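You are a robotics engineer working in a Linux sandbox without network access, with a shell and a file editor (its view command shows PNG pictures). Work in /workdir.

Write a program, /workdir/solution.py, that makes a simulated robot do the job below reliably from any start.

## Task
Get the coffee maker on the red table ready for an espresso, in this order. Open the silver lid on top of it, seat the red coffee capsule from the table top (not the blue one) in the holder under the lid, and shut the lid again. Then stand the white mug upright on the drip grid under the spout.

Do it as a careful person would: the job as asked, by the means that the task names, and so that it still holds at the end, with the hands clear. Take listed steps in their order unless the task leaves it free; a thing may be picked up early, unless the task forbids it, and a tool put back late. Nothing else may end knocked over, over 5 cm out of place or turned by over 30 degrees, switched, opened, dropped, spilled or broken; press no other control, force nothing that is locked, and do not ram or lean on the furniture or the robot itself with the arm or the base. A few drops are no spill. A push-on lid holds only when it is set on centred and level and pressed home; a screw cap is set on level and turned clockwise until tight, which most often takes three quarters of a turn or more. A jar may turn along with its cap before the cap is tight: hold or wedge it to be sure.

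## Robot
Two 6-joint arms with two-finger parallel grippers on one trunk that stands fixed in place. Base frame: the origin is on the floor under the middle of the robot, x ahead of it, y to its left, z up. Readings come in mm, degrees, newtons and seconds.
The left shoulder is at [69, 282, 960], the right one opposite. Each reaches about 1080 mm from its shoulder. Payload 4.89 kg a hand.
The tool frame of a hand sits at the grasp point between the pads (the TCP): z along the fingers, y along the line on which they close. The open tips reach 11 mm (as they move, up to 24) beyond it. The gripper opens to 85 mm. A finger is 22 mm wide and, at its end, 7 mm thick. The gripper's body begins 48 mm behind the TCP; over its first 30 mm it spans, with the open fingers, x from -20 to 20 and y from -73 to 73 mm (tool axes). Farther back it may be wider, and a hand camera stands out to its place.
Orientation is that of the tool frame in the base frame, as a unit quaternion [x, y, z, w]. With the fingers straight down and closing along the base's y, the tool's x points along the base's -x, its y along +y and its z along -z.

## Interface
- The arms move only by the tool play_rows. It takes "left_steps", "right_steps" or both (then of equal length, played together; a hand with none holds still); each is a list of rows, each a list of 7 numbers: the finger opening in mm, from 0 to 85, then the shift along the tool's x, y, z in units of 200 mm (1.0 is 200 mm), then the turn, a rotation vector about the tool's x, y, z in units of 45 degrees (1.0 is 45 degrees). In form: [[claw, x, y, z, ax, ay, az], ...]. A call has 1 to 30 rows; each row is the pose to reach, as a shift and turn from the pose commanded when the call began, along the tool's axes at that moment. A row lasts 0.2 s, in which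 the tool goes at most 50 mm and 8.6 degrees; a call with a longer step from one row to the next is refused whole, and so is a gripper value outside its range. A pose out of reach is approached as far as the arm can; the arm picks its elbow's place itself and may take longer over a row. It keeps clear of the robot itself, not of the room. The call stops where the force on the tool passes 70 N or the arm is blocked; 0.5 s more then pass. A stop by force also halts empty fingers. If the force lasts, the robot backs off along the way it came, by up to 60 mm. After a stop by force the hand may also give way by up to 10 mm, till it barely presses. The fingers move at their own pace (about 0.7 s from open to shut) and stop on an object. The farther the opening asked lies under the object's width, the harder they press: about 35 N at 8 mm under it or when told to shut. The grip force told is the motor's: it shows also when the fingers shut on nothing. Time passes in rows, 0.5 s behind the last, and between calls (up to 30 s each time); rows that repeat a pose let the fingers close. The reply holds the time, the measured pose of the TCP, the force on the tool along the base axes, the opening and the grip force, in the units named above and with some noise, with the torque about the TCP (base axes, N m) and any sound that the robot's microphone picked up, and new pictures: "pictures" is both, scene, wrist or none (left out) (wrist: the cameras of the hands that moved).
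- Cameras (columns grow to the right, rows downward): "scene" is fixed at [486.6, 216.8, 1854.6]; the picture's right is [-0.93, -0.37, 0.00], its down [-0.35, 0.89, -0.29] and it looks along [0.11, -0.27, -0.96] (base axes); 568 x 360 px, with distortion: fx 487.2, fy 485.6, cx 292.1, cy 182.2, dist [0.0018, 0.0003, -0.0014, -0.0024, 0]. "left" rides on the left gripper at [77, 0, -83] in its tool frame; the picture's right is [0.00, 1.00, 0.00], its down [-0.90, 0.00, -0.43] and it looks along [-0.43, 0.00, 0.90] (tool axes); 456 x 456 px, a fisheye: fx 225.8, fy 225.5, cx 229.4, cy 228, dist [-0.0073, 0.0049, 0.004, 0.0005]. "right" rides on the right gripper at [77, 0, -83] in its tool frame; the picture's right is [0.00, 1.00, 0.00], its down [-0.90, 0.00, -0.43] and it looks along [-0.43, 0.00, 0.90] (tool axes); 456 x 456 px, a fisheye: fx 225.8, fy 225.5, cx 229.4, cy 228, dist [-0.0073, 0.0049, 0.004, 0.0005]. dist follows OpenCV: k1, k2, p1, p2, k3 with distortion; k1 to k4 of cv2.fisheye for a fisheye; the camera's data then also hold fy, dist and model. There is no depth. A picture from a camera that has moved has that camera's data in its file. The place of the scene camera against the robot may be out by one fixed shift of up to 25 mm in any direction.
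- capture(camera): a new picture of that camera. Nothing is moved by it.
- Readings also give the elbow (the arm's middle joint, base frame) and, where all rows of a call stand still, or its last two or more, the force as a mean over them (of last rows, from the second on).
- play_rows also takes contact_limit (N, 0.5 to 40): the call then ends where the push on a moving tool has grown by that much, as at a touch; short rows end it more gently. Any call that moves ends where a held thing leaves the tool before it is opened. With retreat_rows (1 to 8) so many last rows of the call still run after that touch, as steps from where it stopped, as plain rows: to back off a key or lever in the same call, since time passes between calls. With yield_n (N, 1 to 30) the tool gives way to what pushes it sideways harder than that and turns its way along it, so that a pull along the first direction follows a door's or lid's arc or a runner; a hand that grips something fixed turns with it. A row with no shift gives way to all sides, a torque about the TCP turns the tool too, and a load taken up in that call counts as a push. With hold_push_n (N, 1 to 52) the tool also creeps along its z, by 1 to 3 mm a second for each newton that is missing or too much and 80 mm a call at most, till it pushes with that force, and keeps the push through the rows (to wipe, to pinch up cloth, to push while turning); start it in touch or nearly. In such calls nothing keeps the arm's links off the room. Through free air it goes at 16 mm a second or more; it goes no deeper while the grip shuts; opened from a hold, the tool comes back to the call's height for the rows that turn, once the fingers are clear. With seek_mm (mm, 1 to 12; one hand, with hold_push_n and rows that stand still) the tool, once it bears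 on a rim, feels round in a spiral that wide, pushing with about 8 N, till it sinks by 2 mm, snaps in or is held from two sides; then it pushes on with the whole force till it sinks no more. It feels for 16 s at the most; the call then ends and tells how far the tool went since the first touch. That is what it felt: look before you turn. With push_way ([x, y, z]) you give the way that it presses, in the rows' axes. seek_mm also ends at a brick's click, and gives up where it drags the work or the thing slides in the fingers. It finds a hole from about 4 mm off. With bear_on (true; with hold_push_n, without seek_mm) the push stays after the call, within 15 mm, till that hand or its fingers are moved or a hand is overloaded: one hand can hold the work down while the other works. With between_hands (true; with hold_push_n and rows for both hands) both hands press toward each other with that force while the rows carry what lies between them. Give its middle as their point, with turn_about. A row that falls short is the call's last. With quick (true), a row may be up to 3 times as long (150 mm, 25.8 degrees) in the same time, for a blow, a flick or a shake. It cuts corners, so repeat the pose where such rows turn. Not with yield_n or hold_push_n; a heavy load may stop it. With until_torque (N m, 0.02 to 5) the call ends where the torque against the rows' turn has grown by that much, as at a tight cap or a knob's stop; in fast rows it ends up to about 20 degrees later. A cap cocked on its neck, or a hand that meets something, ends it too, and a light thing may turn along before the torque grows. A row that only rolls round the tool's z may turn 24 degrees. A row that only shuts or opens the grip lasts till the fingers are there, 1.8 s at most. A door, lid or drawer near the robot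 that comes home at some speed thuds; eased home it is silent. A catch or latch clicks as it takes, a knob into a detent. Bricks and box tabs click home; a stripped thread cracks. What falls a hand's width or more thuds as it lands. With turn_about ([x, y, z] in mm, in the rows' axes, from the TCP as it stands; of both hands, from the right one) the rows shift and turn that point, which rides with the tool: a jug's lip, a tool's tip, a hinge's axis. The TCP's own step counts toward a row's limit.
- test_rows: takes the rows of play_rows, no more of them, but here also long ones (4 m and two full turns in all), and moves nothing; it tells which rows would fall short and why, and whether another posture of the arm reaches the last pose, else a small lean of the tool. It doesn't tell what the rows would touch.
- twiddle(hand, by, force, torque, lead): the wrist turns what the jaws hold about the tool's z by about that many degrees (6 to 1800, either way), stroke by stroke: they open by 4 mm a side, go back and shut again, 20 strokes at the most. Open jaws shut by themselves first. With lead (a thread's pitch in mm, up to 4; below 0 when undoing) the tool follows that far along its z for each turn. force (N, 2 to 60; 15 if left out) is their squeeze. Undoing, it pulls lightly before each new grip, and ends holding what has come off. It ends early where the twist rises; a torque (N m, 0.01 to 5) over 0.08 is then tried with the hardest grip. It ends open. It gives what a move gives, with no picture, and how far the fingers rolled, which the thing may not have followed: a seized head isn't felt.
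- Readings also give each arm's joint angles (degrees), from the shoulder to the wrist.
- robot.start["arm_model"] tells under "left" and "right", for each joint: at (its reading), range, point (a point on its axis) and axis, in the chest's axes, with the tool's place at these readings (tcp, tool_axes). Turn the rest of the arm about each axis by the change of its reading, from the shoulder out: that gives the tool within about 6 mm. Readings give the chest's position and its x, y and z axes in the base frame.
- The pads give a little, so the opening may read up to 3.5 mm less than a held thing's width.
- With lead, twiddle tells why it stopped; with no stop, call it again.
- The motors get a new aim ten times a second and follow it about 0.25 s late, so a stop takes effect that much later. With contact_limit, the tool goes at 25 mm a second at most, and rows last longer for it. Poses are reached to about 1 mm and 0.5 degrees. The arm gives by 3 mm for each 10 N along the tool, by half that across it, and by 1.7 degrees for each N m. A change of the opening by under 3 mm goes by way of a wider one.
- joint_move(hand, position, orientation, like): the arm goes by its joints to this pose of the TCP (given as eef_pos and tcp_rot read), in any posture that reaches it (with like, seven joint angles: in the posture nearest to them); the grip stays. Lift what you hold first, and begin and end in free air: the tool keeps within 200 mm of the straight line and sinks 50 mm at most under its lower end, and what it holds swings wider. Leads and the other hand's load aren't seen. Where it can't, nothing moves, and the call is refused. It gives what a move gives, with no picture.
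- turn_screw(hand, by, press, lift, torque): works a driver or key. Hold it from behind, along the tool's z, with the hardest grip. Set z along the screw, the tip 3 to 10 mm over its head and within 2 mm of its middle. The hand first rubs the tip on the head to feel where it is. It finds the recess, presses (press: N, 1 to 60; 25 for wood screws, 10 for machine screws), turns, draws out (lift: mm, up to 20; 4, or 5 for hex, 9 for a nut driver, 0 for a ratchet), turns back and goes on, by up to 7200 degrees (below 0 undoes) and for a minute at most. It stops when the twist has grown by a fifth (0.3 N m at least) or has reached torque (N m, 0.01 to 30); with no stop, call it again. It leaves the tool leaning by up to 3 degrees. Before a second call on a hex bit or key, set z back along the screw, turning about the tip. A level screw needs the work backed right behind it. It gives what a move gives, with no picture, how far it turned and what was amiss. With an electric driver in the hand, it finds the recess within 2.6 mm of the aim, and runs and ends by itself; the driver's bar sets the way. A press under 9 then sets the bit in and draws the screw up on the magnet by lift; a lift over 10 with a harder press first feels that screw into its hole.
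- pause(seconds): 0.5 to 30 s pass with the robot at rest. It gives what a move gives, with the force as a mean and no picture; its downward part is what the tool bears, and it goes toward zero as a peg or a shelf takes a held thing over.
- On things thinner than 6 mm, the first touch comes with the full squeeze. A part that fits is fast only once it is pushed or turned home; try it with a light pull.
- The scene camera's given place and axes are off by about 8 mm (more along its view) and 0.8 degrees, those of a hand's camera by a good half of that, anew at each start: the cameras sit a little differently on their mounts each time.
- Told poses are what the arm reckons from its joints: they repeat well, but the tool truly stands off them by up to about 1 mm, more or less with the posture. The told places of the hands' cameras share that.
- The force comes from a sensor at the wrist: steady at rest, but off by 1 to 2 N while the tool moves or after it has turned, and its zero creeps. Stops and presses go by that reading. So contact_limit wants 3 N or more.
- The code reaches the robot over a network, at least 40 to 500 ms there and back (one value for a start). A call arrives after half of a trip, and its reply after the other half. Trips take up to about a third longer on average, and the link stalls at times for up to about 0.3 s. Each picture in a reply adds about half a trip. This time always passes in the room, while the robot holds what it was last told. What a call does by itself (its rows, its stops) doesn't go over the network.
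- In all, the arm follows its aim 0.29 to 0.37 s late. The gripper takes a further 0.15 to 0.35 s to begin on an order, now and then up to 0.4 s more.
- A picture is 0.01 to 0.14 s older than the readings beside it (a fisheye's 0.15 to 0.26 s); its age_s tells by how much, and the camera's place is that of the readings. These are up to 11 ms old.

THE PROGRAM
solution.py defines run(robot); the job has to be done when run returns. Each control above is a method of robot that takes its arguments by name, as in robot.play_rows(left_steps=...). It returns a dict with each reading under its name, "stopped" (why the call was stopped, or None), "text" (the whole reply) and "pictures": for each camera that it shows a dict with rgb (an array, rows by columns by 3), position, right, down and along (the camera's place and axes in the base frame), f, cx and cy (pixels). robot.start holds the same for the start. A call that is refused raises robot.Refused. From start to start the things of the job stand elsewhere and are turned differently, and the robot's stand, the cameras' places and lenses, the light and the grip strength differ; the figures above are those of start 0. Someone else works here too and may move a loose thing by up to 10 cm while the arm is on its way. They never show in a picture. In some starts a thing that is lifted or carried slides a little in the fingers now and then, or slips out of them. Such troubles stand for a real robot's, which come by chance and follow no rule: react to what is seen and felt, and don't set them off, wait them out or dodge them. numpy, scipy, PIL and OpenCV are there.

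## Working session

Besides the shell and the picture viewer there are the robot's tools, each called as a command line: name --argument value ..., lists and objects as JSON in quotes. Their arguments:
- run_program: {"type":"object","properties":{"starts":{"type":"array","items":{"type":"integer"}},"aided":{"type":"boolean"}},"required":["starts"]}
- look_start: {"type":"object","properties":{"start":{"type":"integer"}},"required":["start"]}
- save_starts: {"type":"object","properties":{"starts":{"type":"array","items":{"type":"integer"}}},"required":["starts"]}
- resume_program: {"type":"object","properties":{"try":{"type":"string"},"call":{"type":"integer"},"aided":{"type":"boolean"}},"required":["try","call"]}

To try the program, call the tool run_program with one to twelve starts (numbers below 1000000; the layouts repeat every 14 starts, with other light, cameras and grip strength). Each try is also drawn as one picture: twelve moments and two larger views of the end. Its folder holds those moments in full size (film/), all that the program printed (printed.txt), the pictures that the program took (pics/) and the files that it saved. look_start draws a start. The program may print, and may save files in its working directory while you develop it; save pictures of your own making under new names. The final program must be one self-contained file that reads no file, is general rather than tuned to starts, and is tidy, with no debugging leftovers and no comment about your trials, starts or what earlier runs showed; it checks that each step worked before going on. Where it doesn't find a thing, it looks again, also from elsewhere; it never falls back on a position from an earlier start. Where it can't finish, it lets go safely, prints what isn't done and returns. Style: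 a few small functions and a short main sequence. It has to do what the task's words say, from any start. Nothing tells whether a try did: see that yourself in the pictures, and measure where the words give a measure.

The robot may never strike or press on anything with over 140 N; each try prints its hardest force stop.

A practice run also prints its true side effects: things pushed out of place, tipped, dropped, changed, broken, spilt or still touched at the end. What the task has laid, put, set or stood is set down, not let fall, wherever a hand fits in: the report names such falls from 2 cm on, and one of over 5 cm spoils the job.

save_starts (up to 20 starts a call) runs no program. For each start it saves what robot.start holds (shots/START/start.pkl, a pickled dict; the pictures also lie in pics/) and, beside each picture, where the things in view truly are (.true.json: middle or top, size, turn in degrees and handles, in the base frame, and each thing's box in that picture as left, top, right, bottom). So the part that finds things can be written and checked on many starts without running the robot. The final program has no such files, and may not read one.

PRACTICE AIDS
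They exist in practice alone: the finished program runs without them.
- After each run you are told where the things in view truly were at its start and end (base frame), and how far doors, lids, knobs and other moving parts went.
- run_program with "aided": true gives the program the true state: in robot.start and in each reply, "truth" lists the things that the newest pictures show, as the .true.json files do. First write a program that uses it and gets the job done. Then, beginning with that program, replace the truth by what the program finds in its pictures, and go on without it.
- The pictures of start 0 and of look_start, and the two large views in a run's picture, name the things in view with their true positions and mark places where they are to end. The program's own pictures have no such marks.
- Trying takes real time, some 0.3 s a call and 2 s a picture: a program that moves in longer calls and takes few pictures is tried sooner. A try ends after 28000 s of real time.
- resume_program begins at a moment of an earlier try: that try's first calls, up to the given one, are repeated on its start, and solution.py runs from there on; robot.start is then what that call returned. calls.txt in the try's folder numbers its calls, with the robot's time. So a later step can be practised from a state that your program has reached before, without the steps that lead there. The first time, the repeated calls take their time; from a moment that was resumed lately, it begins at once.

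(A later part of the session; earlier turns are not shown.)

run_program --starts '[0,1,2,3,4,5,7,8,9,10,11,13]' --aided true

```text
start 0: the program ran to its end; ended at 182 s after 117 calls; force stops 0; side effects: none; picture: runs/009_start0/film.png
truly, at the start (base frame, mm): coffee maker lid middle [728.0, 135.0, 1003.0], turned to -0.0 degrees (shut 0.0, open 100.0); coffee capsule middle [717.0, -11.0, 734.0], turned -49.0 degrees; mug middle [803.0, -152.0, 769.0], turned -140.0 degrees; coffee maker cup stand top [708.0, 134.0, 732.0], turned -90.0 degrees
truly, at the end (base frame, mm): coffee maker lid middle [727.0, 135.0, 1004.0], turned to 0.9 degrees (shut 0.0, open 100.0); mug middle [716.0, 151.0, 780.0], turned 70.0 degrees; coffee maker cup stand top [708.0, 134.0, 732.0], turned -90.0 degrees
truly, parts that move: coffee maker lid turns from 0 (shut) to 100 (open) degrees: -0 at the start, -0 to 97.5 on the way, 0.9 at the end; lungo button slides from 0 (shut) to 2 (open) mm: -0 at the start, -0 to -0 on the way, -0 at the end; espresso button slides from 0 (shut) to 2 (open) mm: -0 at the start, -0 to -0 on the way, -0 at the end; yellow bottle lamp button slides from 0 (shut) to 2 (open) mm: -0 at the start, -0 to -0 on the way, -0 at the end; upper red drawer slides from 0 (shut) to 240 (open) mm: 0 at the start, 0 to 0 on the way, 0 at the end; lower red drawer slides from 0 (shut) to 240 (open) mm: 0 at the start, 0 to 0 on the way, 0 at the end
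on the row's line, as far along as the tool got"]
[ 1.1 -0.1  6.4] [-0.4  0.   1.5]
1.0
{'name': 'coffee maker lid', 'centre': [727.0, 135.0, 1004.0], 'handles': [[689.0, 135.0, 1043.0]], 'moves': 'turns', 'axis': [0.0, 1.0, 0.0], 'pivot': [795.0, 135.0, 1024.0], 'now': 1.0, 'shut_open': [0.0, 100.0]}
mug [803.0, -152.0, 769.0] -140.0
   mug down []
grip 79.2 35.1 [ 0.4 -0.9 -0.3]
   inhand [15.4 10.3 36.8] [803.0, -152.0, 769.0] tilt 0 yaw -140.0 gap 79.2
   inhand [15.6 10.1 36.4] [804.0, -152.0, 778.0] tilt 0 yaw -140.0 gap 79.2
   inhand [15.5 10.4 37.2] [694.0, -152.0, 778.0] tilt 0 yaw -140.0 gap 79.2
   inhand [15.4  9.9 37.3] [693.0, -130.0, 778.0] tilt 0 yaw 144.0 gap 79.2
   inhand [14.5 10.3 37.2] [714.0, -123.0, 778.0] tilt 0 yaw 70.0 gap 79.2
STOP stopped in row 5 (right hand): the force on the tool changed by as much as was asked; the commanded pose now lies on the row's line, as far along as the tool got
right at [ 708.2 -139.9  805.7] err [ 0.2 -0.1  4.7] ang 0.2 gap 79.2 F [ 0.4 -0.8 -1.6] q [12.4, 40.8, 0.0, 85.8, 126.8, 89.8, 87.1]
   set ["stopped in row 5 (right hand): the force on the tool changed by as much as was asked; the commanded pose now lies on the row's line, as far along as the tool got"]
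grip 85.3 0.1 [ 0.1 -0.5  0.3]
mug [714.0, -123.0, 769.0] 70.0
   mug in []
grip 78.8 34.8 [-0.6 -0.6  2.1]
   inhand [20.9 12.  30.6] [715.0, -124.0, 769.0] tilt 0 yaw 70.0 gap 78.8
   inhand [20.8 12.1 30.4] [715.0, -124.0, 786.0] tilt 1 yaw 70.0 gap 78.8
   inhand [21.1 12.3 30.7] [681.0, 41.0, 786.0] tilt 1 yaw 70.0 gap 78.8
   inhand [20.8 11.9 31.1] [691.0, 121.0, 786.0] tilt 0 yaw 70.0 gap 78.8
   inhand [21.  12.  31.1] [716.0, 151.0, 786.0] tilt 0 yaw 70.0 gap 78.8
STOP stopped in row 5 (right hand): the force on the tool changed by as much as was asked; the commanded pose now lies on the row's line, as far along as the tool got
right at [705.3 132.9 812.4] err [0.  0.2 5.4] ang 0.1 gap 78.8 F [ 0.5  0.1 -1.1] q [33.7, 60.9, 0.0, 86.1, 208.7, 97.6, 4.2]
   set ["stopped in row 5 (right hand): the force on the tool changed by as much as was asked; the commanded pose now lies on the row's line, as far along as the tool got"]
[0.  0.2 1.4]
grip 85.3 0.0 [ 0.2  0.5 -0.1]
{'name': 'mug', 'centre': [716.0, 151.0, 780.0], 'size': [116.0, 78.0, 95.0], 'yaw': 70.0, 'tilt': 0, 'foot_top_z': [732.0, 827.0], 'handles': [[734.0, 201.0, 787.0]]} {'name': 'coffee maker cup stand', 'top': [708.0, 134.0, 732.0], 'size': [90.0, 90.0], 'yaw': -90.0}

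start 1: the program ran to its end; ended at 219 s after 117 calls; force stops 0; side effects: none; picture: runs/009_start1/film.png
truly, at the start (base frame, mm): coffee maker lid middle [828.0, 135.0, 1003.0], turned to -0.0 degrees (shut 0.0, open 100.0); coffee capsule middle [855.0, -34.0, 734.0], turned -95.0 degrees; mug middle [850.0, -275.0, 769.0], turned -164.0 degrees; coffee maker cup stand top [808.0, 134.0, 732.0], turned -90.0 degrees
truly, at the end (base frame, mm): coffee maker lid middle [827.0, 135.0, 1004.0], turned to 0.9 degrees (shut 0.0, open 100.0); mug middle [816.0, 151.0, 780.0], turned 69.0 degrees
truly, parts that move: coffee maker lid turns from 0 (shut) to 100 (open) degrees: -0 at the start, -0 to 97.5 on the way, 0.9 at the end; lungo button slides from 0 (shut) to 2 (open) mm: -0 at the start, -0 to -0 on the way, -0 at the end; espresso button slides from 0 (shut) to 2 (open) mm: -0 at the start, -0 to -0 on the way, -0 at the end; yellow bottle lamp button slides from 0 (shut) to 2 (open) mm: -0 at the start, -0 to -0 on the way, -0 at the end; upper red drawer slides from 0 (shut) to 240 (open) mm: 0 at the start, 0 to 0 on the way, 0 at the end; lower red drawer slides from 0 (shut) to 240 (open) mm: 0 at the start, 0 to 0 on the way, 0 at the end; repeller button slides from 0 (shut) to 2 (open) mm: -0 at the start, -0 to -0 on the way, -0 at the end
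 on the row's line, as far along as the tool got"]
[0.7 0.2 6.3] [-0.6  0.   1.5]
0.9
{'name': 'coffee maker lid', 'centre': [827.0, 135.0, 1004.0], 'handles': [[789.0, 135.0, 1043.0]], 'moves': 'turns', 'axis': [0.0, 1.0, 0.0], 'pivot': [895.0, 135.0, 1024.0], 'now': 0.9, 'shut_open': [0.0, 100.0]}
mug [850.0, -275.0, 769.0] -164.0
   mug down []
grip 78.8 28.2 [0.1 0.1 0.3]
   inhand [13.3 12.7 36.3] [850.0, -275.0, 769.0] tilt 0 yaw -164.0 gap 78.8
   inhand [13.7 12.2 35.7] [851.0, -275.0, 779.0] tilt 0 yaw -164.0 gap 78.8
   inhand [13.5 12.6 35.2] [791.0, -241.0, 779.0] tilt 0 yaw -164.0 gap 78.8
   inhand [13.8 12.3 35.9] [795.0, -222.0, 779.0] tilt 0 yaw 132.0 gap 78.8
   inhand [13.9 12.3 36.4] [813.0, -217.0, 779.0] tilt 0 yaw 70.0 gap 78.8
STOP stopped in row 5 (right hand): the force on the tool changed by as much as was asked; the commanded pose now lies on the row's line, as far along as the tool got
right at [ 808.2 -235.3  805.1] err [ 0.2 -0.3  4.1] ang 0.2 gap 78.8 F [-0.3  0.  -0.6] q [3.9, 48.5, 0.0, 71.3, 119.8, 90.1, 69.9]
   set ["stopped in row 5 (right hand): the force on the tool changed by as much as was asked; the commanded pose now lies on the row's line, as far along as the tool got"]
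grip 85.0 0.1 [-0.2 -0.6  1.3]
mug [814.0, -218.0, 769.0] 70.0
   mug in []
grip 79.1 27.5 [-0.1  0.3 -0.1]
   inhand [21.  12.4 30.1] [815.0, -219.0, 769.0] tilt 0 yaw 69.0 gap 79.1
   inhand [21.5 12.6 29.8] [814.0, -219.0, 787.0] tilt 1 yaw 69.0 gap 79.1
   inhand [21.  12.2 30.2] [780.0, 41.0, 785.0] tilt 1 yaw 69.0 gap 79.1
   inhand [21.5 12.4 30. ] [790.0, 121.0, 786.0] tilt 0 yaw 69.0 gap 79.1
   inhand [21.1 11.7 29.9] [815.0, 150.0, 786.0] tilt 0 yaw 69.0 gap 79.1
STOP stopped in row 4 (right hand): the force on the tool changed by as much as was asked; the commanded pose now lies on the row's line, as far along as the tool got
right at [805.7 132.5 812.3] err [ 0.4 -0.2  5.3] ang 0.0 gap 79.1 F [ 1.5 -0.3 -1.8] q [29.2, 67.4, 0.0, 69.5, 198.9, 93.8, 1.9]
   set ["stopped in row 4 (right hand): the force on the tool changed by as much as was asked; the commanded pose now lies on the row's line, as far along as the tool got"]
[ 0.4 -0.2  1.3]
grip 85.0 0.1 [ 0.8 -0.1  0.3]
{'name': 'mug', 'centre': [816.0, 151.0, 780.0], 'size': [116.0, 78.0, 95.0], 'yaw': 69.0, 'tilt': 0, 'foot_top_z': [732.0, 827.0], 'handles': [[835.0, 201.0, 787.0]]} {'name': 'coffee maker cup stand', 'top': [808.0, 134.0, 732.0], 'size': [90.0, 90.0], 'yaw': -90.0}

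start 2: the program ran to its end; ended at 197 s after 129 calls; force stops 0; side effects: none; picture: runs/009_start2/film.png
truly, at the start (base frame, mm): coffee maker lid middle [778.0, 185.0, 1003.0], turned to -0.0 degrees (shut 0.0, open 100.0); coffee capsule middle [735.0, -10.0, 734.0], turned 95.0 degrees; mug middle [762.0, -219.0, 769.0], turned -14.0 degrees; coffee maker cup stand top [758.0, 184.0, 732.0], turned -90.0 degrees
truly, at the end (base frame, mm): coffee maker lid middle [777.0, 185.0, 1004.0], turned to 0.9 degrees (shut 0.0, open 100.0); mug middle [765.0, 201.0, 780.0], turned 70.0 degrees
truly, parts that move: coffee maker lid turns from 0 (shut) to 100 (open) degrees: -0 at the start, -0 to 97.8 on the way, 0.9 at the end; lungo button slides from 0 (shut) to 2 (open) mm: -0 at the start, -0 to -0 on the way, -0 at the end; espresso button slides from 0 (shut) to 2 (open) mm: -0 at the start, -0 to -0 on the way, -0 at the end; yellow bottle lamp button slides from 0 (shut) to 2 (open) mm: -0 at the start, -0 to -0 on the way, -0 at the end; upper red drawer slides from 0 (shut) to 240 (open) mm: 0 at the start, 0 to 0 on the way, 0 at the end; lower red drawer slides from 0 (shut) to 240 (open) mm: 0 at the start, 0 to 0 on the way, 0 at the end; repeller button slides from 0 (shut) to 2 (open) mm: -0 at the start, -0 to -0 on the way, -0 at the end
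he row's line, as far along as the tool got"]
[ 0.9 -0.2  6.2] [ 0.8 -0.3  1. ]
0.9
{'name': 'coffee maker lid', 'centre': [777.0, 185.0, 1004.0], 'handles': [[739.0, 185.0, 1043.0]], 'moves': 'turns', 'axis': [0.0, 1.0, 0.0], 'pivot': [845.0, 185.0, 1024.0], 'now': 0.9, 'shut_open': [0.0, 100.0]}
mug [762.0, -219.0, 769.0] -14.0
   mug down []
grip 77.1 30.7 [ 0.1 -0.2  0.1]
   inhand [-18.4   7.6  35.8] [762.0, -220.0, 769.0] tilt 0 yaw -14.0 gap 77.1
   inhand [-17.8   8.2  36.1] [763.0, -220.0, 779.0] tilt 0 yaw -14.0 gap 77.1
   inhand [-18.1   8.   35.8] [777.0, -191.0, 779.0] tilt 1 yaw -14.0 gap 77.1
   inhand [-18.2   7.6  36. ] [776.0, -177.0, 779.0] tilt 0 yaw 28.0 gap 77.1
   inhand [-17.3   7.7  35.1] [765.0, -167.0, 780.0] tilt 1 yaw 70.0 gap 77.1
STOP stopped in row 5 (right hand): the force on the tool changed by as much as was asked; the commanded pose now lies on the row's line, as far along as the tool got
right at [ 758.2 -184.6  805. ] err [0.2 0.4 4. ] ang 0.0 gap 77.1 F [-0.2  0.3 -2.2] q [8.2, 44.4, 0.0, 79.1, 123.6, 90.0, -35.8]
   set ["stopped in row 5 (right hand): the force on the tool changed by as much as was asked; the commanded pose now lies on the row's line, as far along as the tool got"]
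grip 85.1 0.0 [-0.2  0.1  0.6]
mug [766.0, -167.0, 769.0] 70.0
   mug in []
grip 79.4 30.8 [-0.1  0.8  2.5]
   inhand [21.6 12.2 30.4] [767.0, -168.0, 769.0] tilt 0 yaw 69.0 gap 79.4
   inhand [21.9 12.4 30.3] [767.0, -168.0, 785.0] tilt 1 yaw 69.0 gap 79.4
   inhand [21.7 12.2 29.9] [729.0, 90.0, 786.0] tilt 1 yaw 70.0 gap 79.4
   inhand [21.6 11.7 30.2] [740.0, 171.0, 786.0] tilt 0 yaw 69.0 gap 79.4
   inhand [21.3 11.9 30.5] [766.0, 200.0, 786.0] tilt 1 yaw 70.0 gap 79.4
STOP stopped in row 5 (right hand): the force on the tool changed by as much as was asked; the commanded pose now lies on the row's line, as far along as the tool got
right at [755.3 182.9 812.6] err [0.  0.2 5.6] ang 0.2 gap 79.4 F [0.4 0.1 0.2] q [34.8, 67.0, 0.0, 70.3, 199.2, 98.6, 4.7]
   set ["stopped in row 5 (right hand): the force on the tool changed by as much as was asked; the commanded pose now lies on the row's line, as far along as the tool got"]
[0.  0.2 1.6]
grip 85.1 0.0 [-0.1 -0.1  0.2]
{'name': 'mug', 'centre': [765.0, 201.0, 780.0], 'size': [116.0, 78.0, 95.0], 'yaw': 70.0, 'tilt': 0, 'foot_top_z': [732.0, 827.0], 'handles': [[784.0, 251.0, 787.0]]} {'name': 'coffee maker cup stand', 'top': [758.0, 184.0, 732.0], 'size': [90.0, 90.0], 'yaw': -90.0}

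start 3: the program ran to its end; ended at 205 s after 117 calls; force stops 0; side effects: none; picture: runs/009_start3/film.png
truly, at the start (base frame, mm): coffee maker lid middle [728.0, 135.0, 1003.0], turned to -0.0 degrees (shut 0.0, open 100.0); coffee capsule middle [750.0, -3.0, 734.0], turned -158.0 degrees; mug middle [807.0, -211.0, 769.0], turned -119.0 degrees; coffee maker cup stand top [708.0, 134.0, 732.0], turned -90.0 degrees
truly, at the end (base frame, mm): coffee maker lid middle [727.0, 135.0, 1004.0], turned to 0.9 degrees (shut 0.0, open 100.0); mug middle [715.0, 151.0, 780.0], turned 70.0 degrees
truly, parts that move: coffee maker lid turns from 0 (shut) to 100 (open) degrees: -0 at the start, -0 to 97.3 on the way, 0.9 at the end; lungo button slides from 0 (shut) to 2 (open) mm: -0 at the start, -0 to -0 on the way, -0 at the end; espresso button slides from 0 (shut) to 2 (open) mm: -0 at the start, -0 to -0 on the way, -0 at the end; yellow bottle lamp button slides from 0 (shut) to 2 (open) mm: -0 at the start, -0 to -0 on the way, -0 at the end; upper red drawer slides from 0 (shut) to 240 (open) mm: 0 at the start, 0 to 0 on the way, 0 at the end; lower red drawer slides from 0 (shut) to 240 (open) mm: 0 at the start, 0 to 0 on the way, 0 at the end; repeller button slides from 0 (shut) to 2 (open) mm: -0 at the start, -0 to -0 on the way, -0 at the end
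 on the row's line, as far along as the tool got"]
[0.5 0.5 6.3] [-0.3  0.2  2. ]
1.0
{'name': 'coffee maker lid', 'centre': [727.0, 135.0, 1004.0], 'handles': [[689.0, 135.0, 1043.0]], 'moves': 'turns', 'axis': [0.0, 1.0, 0.0], 'pivot': [795.0, 135.0, 1024.0], 'now': 0.9, 'shut_open': [0.0, 100.0]}
mug [807.0, -211.0, 769.0] -119.0
   mug down []
grip 78.1 40.4 [ 0.1  0.3 -0.2]
   inhand [17.2  7.6 35.6] [807.0, -211.0, 770.0] tilt 0 yaw -119.0 gap 78.1
   inhand [16.8  7.3 35.6] [807.0, -211.0, 779.0] tilt 0 yaw -119.0 gap 78.1
   inhand [17.1  6.6 35.7] [700.0, -210.0, 779.0] tilt 1 yaw -119.0 gap 78.1
   inhand [16.8  6.7 36.3] [692.0, -188.0, 779.0] tilt 1 yaw 155.0 gap 78.1
   inhand [16.5  7.3 36. ] [714.0, -177.0, 779.0] tilt 0 yaw 70.0 gap 78.1
STOP stopped in row 5 (right hand): the force on the tool changed by as much as was asked; the commanded pose now lies on the row's line, as far along as the tool got
right at [ 707.9 -194.7  805.6] err [-0.1 -0.3  4.6] ang 0.0 gap 78.1 F [ 0.6  0.2 -2.5] q [7.8, 38.6, 0.0, 90.0, 128.8, 89.7, 93.7]
   set ["stopped in row 5 (right hand): the force on the tool changed by as much as was asked; the commanded pose now lies on the row's line, as far along as the tool got"]
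grip 85.1 0.1 [0.3 0.  0.1]
mug [713.0, -177.0, 769.0] 70.0
   mug in []
grip 78.7 40.6 [-0.3 -0.4 -0.1]
   inhand [21.4 11.9 29.9] [714.0, -178.0, 769.0] tilt 0 yaw 70.0 gap 78.7
   inhand [21.1 12.7 30. ] [714.0, -178.0, 786.0] tilt 0 yaw 70.0 gap 78.7
   inhand [20.8 11.8 30.1] [680.0, 41.0, 786.0] tilt 0 yaw 70.0 gap 78.7
   inhand [21.5 11.8 29.9] [690.0, 120.0, 786.0] tilt 1 yaw 70.0 gap 78.7
   inhand [21.4 12.8 30.2] [715.0, 151.0, 786.0] tilt 0 yaw 70.0 gap 78.7
STOP stopped in row 5 (right hand): the force on the tool changed by as much as was asked; the commanded pose now lies on the row's line, as far along as the tool got
right at [705.1 132.8 812.6] err [-0.2  0.1  5.6] ang 0.0 gap 78.7 F [ 0.5 -0.1 -2.5] q [33.8, 60.7, 0.0, 86.1, 208.3, 97.8, 4.2]
   set ["stopped in row 5 (right hand): the force on the tool changed by as much as was asked; the commanded pose now lies on the row's line, as far along as the tool got"]
[-0.2  0.1  1.6]
grip 85.1 0.1 [ 0.  -0.2  0. ]
{'name': 'mug', 'centre': [715.0, 151.0, 780.0], 'size': [116.0, 78.0, 95.0], 'yaw': 70.0, 'tilt': 0, 'foot_top_z': [732.0, 827.0], 'handles': [[733.0, 201.0, 787.0]]} {'name': 'coffee maker cup stand', 'top': [708.0, 134.0, 732.0], 'size': [90.0, 90.0], 'yaw': -90.0}

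start 4: the program ran to its end; ended at 176 s after 117 calls; force stops 0; side effects: none; picture: runs/009_start4/film.png
truly, at the start (base frame, mm): coffee maker lid middle [778.0, 185.0, 1003.0], turned to -0.0 degrees (shut 0.0, open 100.0); coffee capsule middle [753.0, 41.0, 734.0], turned -47.0 degrees; mug middle [849.0, -184.0, 770.0], turned -50.0 degrees; coffee maker cup stand top [758.0, 184.0, 732.0], turned -90.0 degrees
truly, at the end (base frame, mm): coffee maker lid middle [777.0, 185.0, 1004.0], turned to 1.0 degrees (shut 0.0, open 100.0); mug middle [766.0, 201.0, 780.0], turned 69.0 degrees; coffee maker cup stand top [758.0, 184.0, 732.0], turned -90.0 degrees
truly, parts that move: coffee maker lid turns from 0 (shut) to 100 (open) degrees: -0 at the start, -0 to 97.4 on the way, 1 at the end; lungo button slides from 0 (shut) to 2 (open) mm: -0 at the start, -0 to -0 on the way, -0 at the end; espresso button slides from 0 (shut) to 2 (open) mm: -0 at the start, -0 to -0 on the way, -0 at the end; yellow bottle lamp button slides from 0 (shut) to 2 (open) mm: -0 at the start, -0 to -0 on the way, -0 at the end; upper red drawer slides from 0 (shut) to 240 (open) mm: 0 at the start, 0 to 0 on the way, 0 at the end; lower red drawer slides from 0 (shut) to 240 (open) mm: 0 at the start, 0 to 0 on the way, 0 at the end; repeller button slides from 0 (shut) to 2 (open) mm: -0 at the start, -0 to -0 on the way, -0 at the end
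row's line, as far along as the tool got"]
[1.1 0.4 6.1] [-1.1 -0.5  1.6]
1.0
{'name': 'coffee maker lid', 'centre': [777.0, 185.0, 1004.0], 'handles': [[739.0, 185.0, 1043.0]], 'moves': 'turns', 'axis': [0.0, 1.0, 0.0], 'pivot': [845.0, 185.0, 1024.0], 'now': 1.0, 'shut_open': [0.0, 100.0]}
mug [849.0, -184.0, 770.0] -50.0
   mug down []
grip 79.2 41.5 [-0.5  0.4  2.4]
   inhand [-17.8   1.5  36. ] [848.0, -184.0, 770.0] tilt 0 yaw -50.0 gap 79.2
   inhand [-18.5   2.2  36.5] [847.0, -184.0, 777.0] tilt 0 yaw -50.0 gap 79.2
   inhand [-18.5   1.7  36.4] [769.0, -185.0, 779.0] tilt 0 yaw -50.0 gap 79.2
   inhand [-17.    1.7  36.2] [775.0, -168.0, 779.0] tilt 0 yaw 10.0 gap 79.2
   inhand [-16.2   3.1  36.5] [764.0, -154.0, 778.0] tilt 0 yaw 70.0 gap 79.2
STOP stopped in row 5 (right hand): the force on the tool changed by as much as was asked; the commanded pose now lies on the row's line, as far along as the tool got
right at [ 757.7 -169.4  805.6] err [-0.3  0.   4.6] ang 0.1 gap 79.2 F [-0.4  0.  -2. ] q [9.4, 44.9, 0.0, 78.2, 123.2, 90.2, -50.5]
   set ["stopped in row 5 (right hand): the force on the tool changed by as much as was asked; the commanded pose now lies on the row's line, as far along as the tool got"]
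grip 85.1 0.1 [-0.2 -0.2  0.4]
mug [763.0, -153.0, 769.0] 70.0
   mug in []
grip 78.8 41.2 [ 0.  -0.2  0.5]
   inhand [21.2 11.7 29.4] [764.0, -155.0, 769.0] tilt 0 yaw 69.0 gap 78.8
   inhand [21.3 12.3 29.6] [763.0, -154.0, 787.0] tilt 0 yaw 70.0 gap 78.8
   inhand [20.5 11.5 30.2] [731.0, 90.0, 787.0] tilt 0 yaw 69.0 gap 78.8
   inhand [21.5 12.  30.7] [741.0, 171.0, 786.0] tilt 0 yaw 69.0 gap 78.8
   inhand [20.9 11.5 30.1] [766.0, 201.0, 786.0] tilt 0 yaw 69.0 gap 78.8
STOP stopped in row 4 (right hand): the force on the tool changed by as much as was asked; the commanded pose now lies on the row's line, as far along as the tool got
right at [755.5 182.7 812.2] err [ 0.2 -0.   5.2] ang 0.2 gap 78.8 F [0.  0.8 0. ] q [34.9, 67.1, 0.0, 70.2, 199.2, 98.9, 4.6]
   set ["stopped in row 4 (right hand): the force on the tool changed by as much as was asked; the commanded pose now lies on the row's line, as far along as the tool got"]
[ 0.2 -0.   1.2]
grip 85.1 0.1 [0.1 0.1 0.1]
{'name': 'mug', 'centre': [766.0, 201.0, 780.0], 'size': [116.0, 78.0, 95.0], 'yaw': 69.0, 'tilt': 0, 'foot_top_z': [732.0, 827.0], 'handles': [[785.0, 251.0, 787.0]]} {'name': 'coffee maker cup stand', 'top': [758.0, 184.0, 732.0], 'size': [90.0, 90.0], 'yaw': -90.0}

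start 5: the program ran to its end; ended at 192 s after 117 calls; force stops 0; side effects: none; picture: runs/009_start5/film.png
truly, at the start (base frame, mm): coffee maker lid middle [728.0, 135.0, 1003.0], turned to -0.0 degrees (shut 0.0, open 100.0); coffee capsule middle [733.0, 7.0, 734.0], turned 109.0 degrees; mug middle [747.0, -208.0, 769.0], turned 57.0 degrees; coffee maker cup stand top [708.0, 134.0, 732.0], turned -90.0 degrees
truly, at the end (base frame, mm): coffee maker lid middle [727.0, 135.0, 1004.0], turned to 0.9 degrees (shut 0.0, open 100.0); mug middle [716.0, 151.0, 780.0], turned 69.0 degrees; coffee maker cup stand top [708.0, 134.0, 732.0], turned -90.0 degrees
truly, parts that move: coffee maker lid turns from 0 (shut) to 100 (open) degrees: -0 at the start, -0 to 97.2 on the way, 0.9 at the end; lungo button slides from 0 (shut) to 2 (open) mm: -0 at the start, -0 to -0 on the way, -0 at the end; espresso button slides from 0 (shut) to 2 (open) mm: -0 at the start, -0 to -0 on the way, -0 at the end; yellow bottle lamp button slides from 0 (shut) to 2 (open) mm: -0 at the start, -0 to -0 on the way, -0 at the end; upper red drawer slides from 0 (shut) to 240 (open) mm: 0 at the start, 0 to 0 on the way, 0 at the end; lower red drawer slides from 0 (shut) to 240 (open) mm: 0 at the start, 0 to 0 on the way, 0 at the end; repeller button slides from 0 (shut) to 2 (open) mm: -0 at the start, -0 to -0 on the way, -0 at the end
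 row's line, as far along as the tool got"]
[ 0.8 -0.2  6. ] [0.4 0.2 0.4]
0.9
{'name': 'coffee maker lid', 'centre': [727.0, 135.0, 1004.0], 'handles': [[689.0, 135.0, 1043.0]], 'moves': 'turns', 'axis': [0.0, 1.0, 0.0], 'pivot': [795.0, 135.0, 1024.0], 'now': 0.9, 'shut_open': [0.0, 100.0]}
mug [747.0, -208.0, 769.0] 57.0
   mug down []
grip 79.2 42.0 [ 0.1  0.  -0.2]
   inhand [-13.9  11.7  36.5] [747.0, -209.0, 769.0] tilt 0 yaw 57.0 gap 79.2
   inhand [-13.2  11.9  36.2] [746.0, -209.0, 778.0] tilt 0 yaw 57.0 gap 79.2
   inhand [-13.8  12.1  36.5] [719.0, -209.0, 779.0] tilt 1 yaw 56.0 gap 79.2
   inhand [-13.9  12.2  36.3] [716.0, -207.0, 778.0] tilt 0 yaw 63.0 gap 79.2
   inhand [-13.4  12.5  35.9] [714.0, -206.0, 779.0] tilt 0 yaw 70.0 gap 79.2
STOP stopped in row 5 (right hand): the force on the tool changed by as much as was asked; the commanded pose now lies on the row's line, as far along as the tool got
right at [ 707.9 -224.9  805.4] err [-0.1 -1.   4.4] ang 0.1 gap 79.2 F [ 0.2  0.2 -1.8] q [5.3, 37.7, 0.0, 91.7, 129.5, 89.9, -22.5]
   set ["stopped in row 5 (right hand): the force on the tool changed by as much as was asked; the commanded pose now lies on the row's line, as far along as the tool got"]
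grip 85.2 0.1 [-0.6  0.2  0.4]
mug [714.0, -208.0, 769.0] 70.0
   mug in []
grip 79.2 41.5 [-0.4 -0.3 -0.8]
   inhand [20.9 12.1 30.2] [715.0, -209.0, 769.0] tilt 0 yaw 69.0 gap 79.2
   inhand [20.6 11.8 31. ] [716.0, -209.0, 787.0] tilt 0 yaw 69.0 gap 79.2
   inhand [20.7 13.2 30.2] [679.0, 41.0, 785.0] tilt 1 yaw 70.0 gap 79.2
   inhand [21.1 12.8 30.7] [690.0, 122.0, 786.0] tilt 1 yaw 70.0 gap 79.2
   inhand [20.4 12.1 30.3] [717.0, 151.0, 787.0] tilt 1 yaw 69.0 gap 79.2
STOP stopped in row 5 (right hand): the force on the tool changed by as much as was asked; the commanded pose now lies on the row's line, as far along as the tool got
right at [705.4 132.6 812.2] err [ 0.1 -0.1  5.2] ang 0.1 gap 79.2 F [ 0.8  1.1 -1.7] q [33.8, 61.1, 0.0, 86.0, 209.0, 98.1, 4.3]
   set ["stopped in row 5 (right hand): the force on the tool changed by as much as was asked; the commanded pose now lies on the row's line, as far along as the tool got"]
[ 0.1 -0.1  1.2]
grip 85.2 0.2 [0.4 0.4 0. ]
{'name': 'mug', 'centre': [716.0, 151.0, 780.0], 'size': [116.0, 78.0, 95.0], 'yaw': 69.0, 'tilt': 0, 'foot_top_z': [732.0, 827.0], 'handles': [[735.0, 201.0, 787.0]]} {'name': 'coffee maker cup stand', 'top': [708.0, 134.0, 732.0], 'size': [90.0, 90.0], 'yaw': -90.0}

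start 7: the program ran to its end; ended at 171 s after 117 calls; force stops 0; side effects: none; picture: runs/009_start7/film.png
truly, at the start (base frame, mm): coffee maker lid middle [778.0, 185.0, 1003.0], turned to -0.0 degrees (shut 0.0, open 100.0); coffee capsule middle [752.0, -8.0, 734.0], turned 0.0 degrees; mug middle [805.0, -206.0, 769.0], turned -96.0 degrees; coffee maker cup stand top [758.0, 184.0, 732.0], turned -90.0 degrees
truly, at the end (base frame, mm): coffee maker lid middle [777.0, 185.0, 1004.0], turned to 0.9 degrees (shut 0.0, open 100.0); mug middle [765.0, 202.0, 780.0], turned 71.0 degrees; coffee maker cup stand top [758.0, 184.0, 732.0], turned -90.0 degrees
truly, parts that move: coffee maker lid turns from 0 (shut) to 100 (open) degrees: -0 at the start, -0 to 97.5 on the way, 0.9 at the end; lungo button slides from 0 (shut) to 2 (open) mm: -0 at the start, -0 to -0 on the way, -0 at the end; espresso button slides from 0 (shut) to 2 (open) mm: -0 at the start, -0 to -0 on the way, -0 at the end; yellow bottle lamp button slides from 0 (shut) to 2 (open) mm: -0 at the start, -0 to -0 on the way, -0 at the end; upper red drawer slides from 0 (shut) to 240 (open) mm: 0 at the start, 0 to 0 on the way, 0 at the end; lower red drawer slides from 0 (shut) to 240 (open) mm: 0 at the start, 0 to 0 on the way, 0 at the end; repeller button slides from 0 (shut) to 2 (open) mm: -0 at the start, -0 to -0 on the way, -0 at the end
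e row's line, as far along as the tool got"]
[0.4 0.  6.3] [-0.5  0.2  0.9]
0.9
{'name': 'coffee maker lid', 'centre': [777.0, 185.0, 1004.0], 'handles': [[739.0, 185.0, 1043.0]], 'moves': 'turns', 'axis': [0.0, 1.0, 0.0], 'pivot': [845.0, 185.0, 1024.0], 'now': 0.9, 'shut_open': [0.0, 100.0]}
mug [805.0, -206.0, 769.0] -96.0
   mug down []
grip 79.2 38.1 [0.2 1.1 0.5]
   inhand [-18.3  -3.4  36.5] [805.0, -206.0, 769.0] tilt 0 yaw -96.0 gap 79.2
   inhand [-17.7  -3.7  36.5] [805.0, -205.0, 778.0] tilt 0 yaw -96.0 gap 79.2
   inhand [-17.8  -3.1  36.7] [756.0, -203.0, 779.0] tilt 0 yaw -96.0 gap 79.2
   inhand [-18.6  -2.6  36.5] [777.0, -188.0, 779.0] tilt 1 yaw -12.0 gap 79.2
   inhand [-19.2  -2.9  35.8] [764.0, -167.0, 779.0] tilt 0 yaw 70.0 gap 79.2
STOP stopped in row 5 (right hand): the force on the tool changed by as much as was asked; the commanded pose now lies on the row's line, as far along as the tool got
right at [ 758.6 -184.3  805.5] err [0.6 0.7 4.5] ang 0.2 gap 79.2 F [-0.4 -0.4 -2.1] q [8.2, 44.5, 0.0, 78.8, 123.1, 90.1, -72.6]
   set ["stopped in row 5 (right hand): the force on the tool changed by as much as was asked; the commanded pose now lies on the row's line, as far along as the tool got"]
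grip 85.2 0.0 [-0.2 -0.2  0.7]
mug [764.0, -167.0, 769.0] 70.0
   mug in []
grip 78.8 38.3 [-0.3  0.3 -0.4]
   inhand [20.6 13.  29.4] [764.0, -167.0, 769.0] tilt 0 yaw 70.0 gap 78.8
   inhand [20.5 13.5 29.8] [764.0, -167.0, 788.0] tilt 0 yaw 70.0 gap 78.8
   inhand [20.7 13.3 29.7] [730.0, 92.0, 786.0] tilt 0 yaw 70.0 gap 78.8
   inhand [20.  13.6 29.8] [739.0, 172.0, 787.0] tilt 0 yaw 70.0 gap 78.8
   inhand [20.3 13.5 29.8] [765.0, 202.0, 787.0] tilt 0 yaw 70.0 gap 78.8
STOP stopped in row 5 (right hand): the force on the tool changed by as much as was asked; the commanded pose now lies on the row's line, as far along as the tool got
right at [755.3 182.7 811.9] err [ 0.  -0.   4.9] ang 0.3 gap 78.8 F [ 0.3 -0.3 -3. ] q [34.8, 67.1, 0.0, 70.4, 199.2, 98.5, 4.3]
   set ["stopped in row 5 (right hand): the force on the tool changed by as much as was asked; the commanded pose now lies on the row's line, as far along as the tool got"]
[ 0.  -0.   0.9]
grip 85.2 0.3 [1.2 0.1 0.2]
{'name': 'mug', 'centre': [765.0, 202.0, 780.0], 'size': [116.0, 78.0, 95.0], 'yaw': 71.0, 'tilt': 0, 'foot_top_z': [732.0, 827.0], 'handles': [[782.0, 253.0, 787.0]]} {'name': 'coffee maker cup stand', 'top': [758.0, 184.0, 732.0], 'size': [90.0, 90.0], 'yaw': -90.0}

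start 8: the program ran to its end; ended at 210 s after 128 calls; force stops 0; side effects: none; picture: runs/009_start8/film.png
truly, at the start (base frame, mm): coffee maker lid middle [828.0, 135.0, 1003.0], turned to -0.0 degrees (shut 0.0, open 100.0); coffee capsule middle [793.0, -81.0, 734.0], turned 112.0 degrees; mug middle [844.0, -244.0, 769.0], turned -94.0 degrees; coffee maker cup stand top [808.0, 134.0, 732.0], turned -90.0 degrees
truly, at the end (base frame, mm): coffee maker lid middle [828.0, 135.0, 1003.0], turned to -0.0 degrees (shut 0.0, open 100.0); coffee capsule middle [865.0, -122.0, 735.0], turned 116.0 degrees; mug middle [817.0, 152.0, 780.0], turned 72.0 degrees; coffee maker cup stand top [808.0, 134.0, 732.0], turned -90.0 degrees
truly, parts that move: coffee maker lid turns from 0 (shut) to 100 (open) degrees: -0 at the start, -0 to 97.5 on the way, -0 at the end; lungo button slides from 0 (shut) to 2 (open) mm: -0 at the start, -0 to -0 on the way, -0 at the end; espresso button slides from 0 (shut) to 2 (open) mm: -0 at the start, -0 to -0 on the way, -0 at the end; yellow bottle lamp button slides from 0 (shut) to 2 (open) mm: -0 at the start, -0 to -0 on the way, -0 at the end; upper red drawer slides from 0 (shut) to 240 (open) mm: 0 at the start, 0 to 0 on the way, 0 at the end; lower red drawer slides from 0 (shut) to 240 (open) mm: 0 at the start, 0 to 0 on the way, 0 at the end; repeller button slides from 0 (shut) to 2 (open) mm: -0 at the start, -0 to -0 on the way, -0 at the end
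e row's line, as far along as the tool got"]
[0.7 0.  3.8] [-0.2  0.3  0.6]
-0.0
{'name': 'coffee maker lid', 'centre': [828.0, 135.0, 1003.0], 'handles': [[789.0, 135.0, 1041.0]], 'moves': 'turns', 'axis': [0.0, 1.0, 0.0], 'pivot': [895.0, 135.0, 1024.0], 'now': -0.0, 'shut_open': [0.0, 100.0]}
mug [849.0, -246.0, 769.0] -99.0
   mug down []
grip 79.2 27.0 [0.3 0.1 0.2]
   inhand [-18.3  -3.8  36.2] [850.0, -246.0, 769.0] tilt 0 yaw -99.0 gap 79.2
   inhand [-18.6  -4.8  35.3] [849.0, -246.0, 779.0] tilt 1 yaw -99.0 gap 79.2
   inhand [-18.7  -4.3  35.6] [805.0, -246.0, 780.0] tilt 0 yaw -100.0 gap 79.2
   inhand [-17.3  -4.4  36.3] [826.0, -232.0, 779.0] tilt 0 yaw -15.0 gap 79.2
   inhand [-17.6  -4.   36.1] [814.0, -210.0, 779.0] tilt 0 yaw 69.0 gap 79.2
STOP stopped in row 5 (right hand): the force on the tool changed by as much as was asked; the commanded pose now lies on the row's line, as far along as the tool got
right at [ 807.4 -226.8  805.4] err [-0.6  0.4  4.4] ang 0.2 gap 79.2 F [-0.3  0.6 -1.6] q [4.5, 48.7, 0.0, 70.8, 119.5, 90.0, -79.3]
   set ["stopped in row 5 (right hand): the force on the tool changed by as much as was asked; the commanded pose now lies on the row's line, as far along as the tool got"]
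grip 85.2 0.1 [-0.5  0.5  0. ]
mug [813.0, -210.0, 769.0] 70.0
   mug in []
grip 78.8 26.3 [-0.4 -0.3  0. ]
   inhand [20.1 12.1 31.2] [815.0, -211.0, 769.0] tilt 0 yaw 70.0 gap 78.8
   inhand [20.7 12.1 30.8] [815.0, -211.0, 787.0] tilt 0 yaw 70.0 gap 78.8
   inhand [21.6 12.9 31.4] [780.0, 42.0, 786.0] tilt 1 yaw 72.0 gap 78.4
   inhand [21.2 13.2 31.1] [790.0, 123.0, 785.0] tilt 1 yaw 73.0 gap 78.4
   inhand [21.  12.6 31.6] [816.0, 151.0, 785.0] tilt 1 yaw 72.0 gap 78.4
STOP stopped in row 4 (right hand): the force on the tool changed by as much as was asked; the commanded pose now lies on the row's line, as far along as the tool got
right at [805.7 133.  812.8] err [0.4 0.3 5.8] ang 0.4 gap 78.4 F [ 0.3  0.5 -0.6] q [29.4, 67.6, 0.0, 69.3, 199.2, 94.3, 1.6]
   set ["stopped in row 4 (right hand): the force on the tool changed by as much as was asked; the commanded pose now lies on the row's line, as far along as the tool got"]
[0.4 0.3 1.8]
grip 85.2 0.0 [0.8 0.  0. ]
{'name': 'mug', 'centre': [817.0, 152.0, 780.0], 'size': [116.0, 78.0, 95.0], 'yaw': 72.0, 'tilt': 0, 'foot_top_z': [732.0, 827.0], 'handles': [[833.0, 203.0, 787.0]]} {'name': 'coffee maker cup stand', 'top': [808.0, 134.0, 732.0], 'size': [90.0, 90.0], 'yaw': -90.0}

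start 9: the program ran to its end; ended at 188 s after 117 calls; force stops 0; side effects: none; picture: runs/009_start9/film.png
truly, at the start (base frame, mm): coffee maker lid middle [778.0, 185.0, 1003.0], turned to -0.0 degrees (shut 0.0, open 100.0); coffee capsule middle [735.0, 45.0, 734.0], turned 34.0 degrees; mug middle [770.0, -104.0, 769.0], turned 3.0 degrees; coffee maker cup stand top [758.0, 184.0, 732.0], turned -90.0 degrees
truly, at the end (base frame, mm): coffee maker lid middle [777.0, 185.0, 1004.0], turned to 0.9 degrees (shut 0.0, open 100.0); mug middle [765.0, 201.0, 780.0], turned 70.0 degrees; coffee maker cup stand top [758.0, 184.0, 732.0], turned -90.0 degrees
truly, parts that move: coffee maker lid turns from 0 (shut) to 100 (open) degrees: -0 at the start, -0 to 97.2 on the way, 0.9 at the end; lungo button slides from 0 (shut) to 2 (open) mm: -0 at the start, -0 to -0 on the way, -0 at the end; espresso button slides from 0 (shut) to 2 (open) mm: -0 at the start, -0 to -0 on the way, -0 at the end; yellow bottle lamp button slides from 0 (shut) to 2 (open) mm: -0 at the start, -0 to -0 on the way, -0 at the end; upper red drawer slides from 0 (shut) to 240 (open) mm: 0 at the start, 0 to 0 on the way, 0 at the end; lower red drawer slides from 0 (shut) to 240 (open) mm: 0 at the start, 0 to 0 on the way, 0 at the end
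lies on the row's line, as far along as the tool got"]
[0.7 0.3 5.9] [ 0.  -0.3  0.7]
1.0
{'name': 'coffee maker lid', 'centre': [777.0, 185.0, 1004.0], 'handles': [[739.0, 185.0, 1043.0]], 'moves': 'turns', 'axis': [0.0, 1.0, 0.0], 'pivot': [845.0, 185.0, 1024.0], 'now': 1.0, 'shut_open': [0.0, 100.0]}
mug [770.0, -104.0, 769.0] 3.0
   mug down []
grip 79.2 33.3 [ 0.  -0.3 -0.1]
   inhand [-15.4  11.2  35.9] [770.0, -104.0, 769.0] tilt 0 yaw 3.0 gap 79.2
   inhand [-15.1  11.4  36.3] [770.0, -105.0, 779.0] tilt 0 yaw 3.0 gap 79.2
   inhand [-14.6  11.1  36.3] [776.0, -104.0, 778.0] tilt 0 yaw 3.0 gap 79.2
   inhand [-15.1  10.7  36. ] [774.0, -95.0, 779.0] tilt 0 yaw 36.0 gap 79.2
   inhand [-14.9  10.7  36.5] [765.0, -88.0, 779.0] tilt 0 yaw 70.0 gap 79.2
STOP stopped in row 5 (right hand): the force on the tool changed by as much as was asked; the commanded pose now lies on the row's line, as far along as the tool got
right at [ 757.7 -104.1  805.6] err [-0.3  0.9  4.6] ang 0.4 gap 79.2 F [-0.1  0.1 -2.3] q [14.2, 47.9, 0.0, 72.4, 120.2, 89.8, -18.2]
   set ["stopped in row 5 (right hand): the force on the tool changed by as much as was asked; the commanded pose now lies on the row's line, as far along as the tool got"]
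grip 85.1 0.1 [0.  0.1 0.4]
mug [764.0, -86.0, 769.0] 71.0
   mug in []
grip 79.2 33.9 [-0.1  0.1  0.1]
   inhand [21.4 12.6 30.1] [765.0, -87.0, 769.0] tilt 0 yaw 71.0 gap 79.2
   inhand [21.8 12.3 29.9] [764.0, -87.0, 786.0] tilt 0 yaw 70.0 gap 79.2
   inhand [21.9 12.  30.1] [731.0, 90.0, 786.0] tilt 0 yaw 70.0 gap 79.2
   inhand [22.  12.3 30. ] [740.0, 171.0, 786.0] tilt 0 yaw 70.0 gap 79.2
   inhand [21.2 11.8 30.2] [765.0, 201.0, 786.0] tilt 0 yaw 70.0 gap 79.2
STOP stopped in row 5 (right hand): the force on the tool changed by as much as was asked; the commanded pose now lies on the row's line, as far along as the tool got
right at [755.3 182.4 812.8] err [ 0.  -0.3  5.8] ang 0.3 gap 79.2 F [ 0.   0.3 -1.9] q [34.9, 67.0, 0.0, 70.3, 199.1, 98.9, 4.6]
   set ["stopped in row 5 (right hand): the force on the tool changed by as much as was asked; the commanded pose now lies on the row's line, as far along as the tool got"]
[ 0.  -0.3  1.8]
grip 85.1 0.2 [0.5 0.4 0.1]
{'name': 'mug', 'centre': [765.0, 201.0, 780.0], 'size': [116.0, 78.0, 95.0], 'yaw': 70.0, 'tilt': 0, 'foot_top_z': [732.0, 827.0], 'handles': [[784.0, 251.0, 787.0]]} {'name': 'coffee maker cup stand', 'top': [758.0, 184.0, 732.0], 'size': [90.0, 90.0], 'yaw': -90.0}

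start 10: the program ran to its end; ended at 186 s after 117 calls; force stops 0; side effects: none; picture: runs/009_start10/film.png
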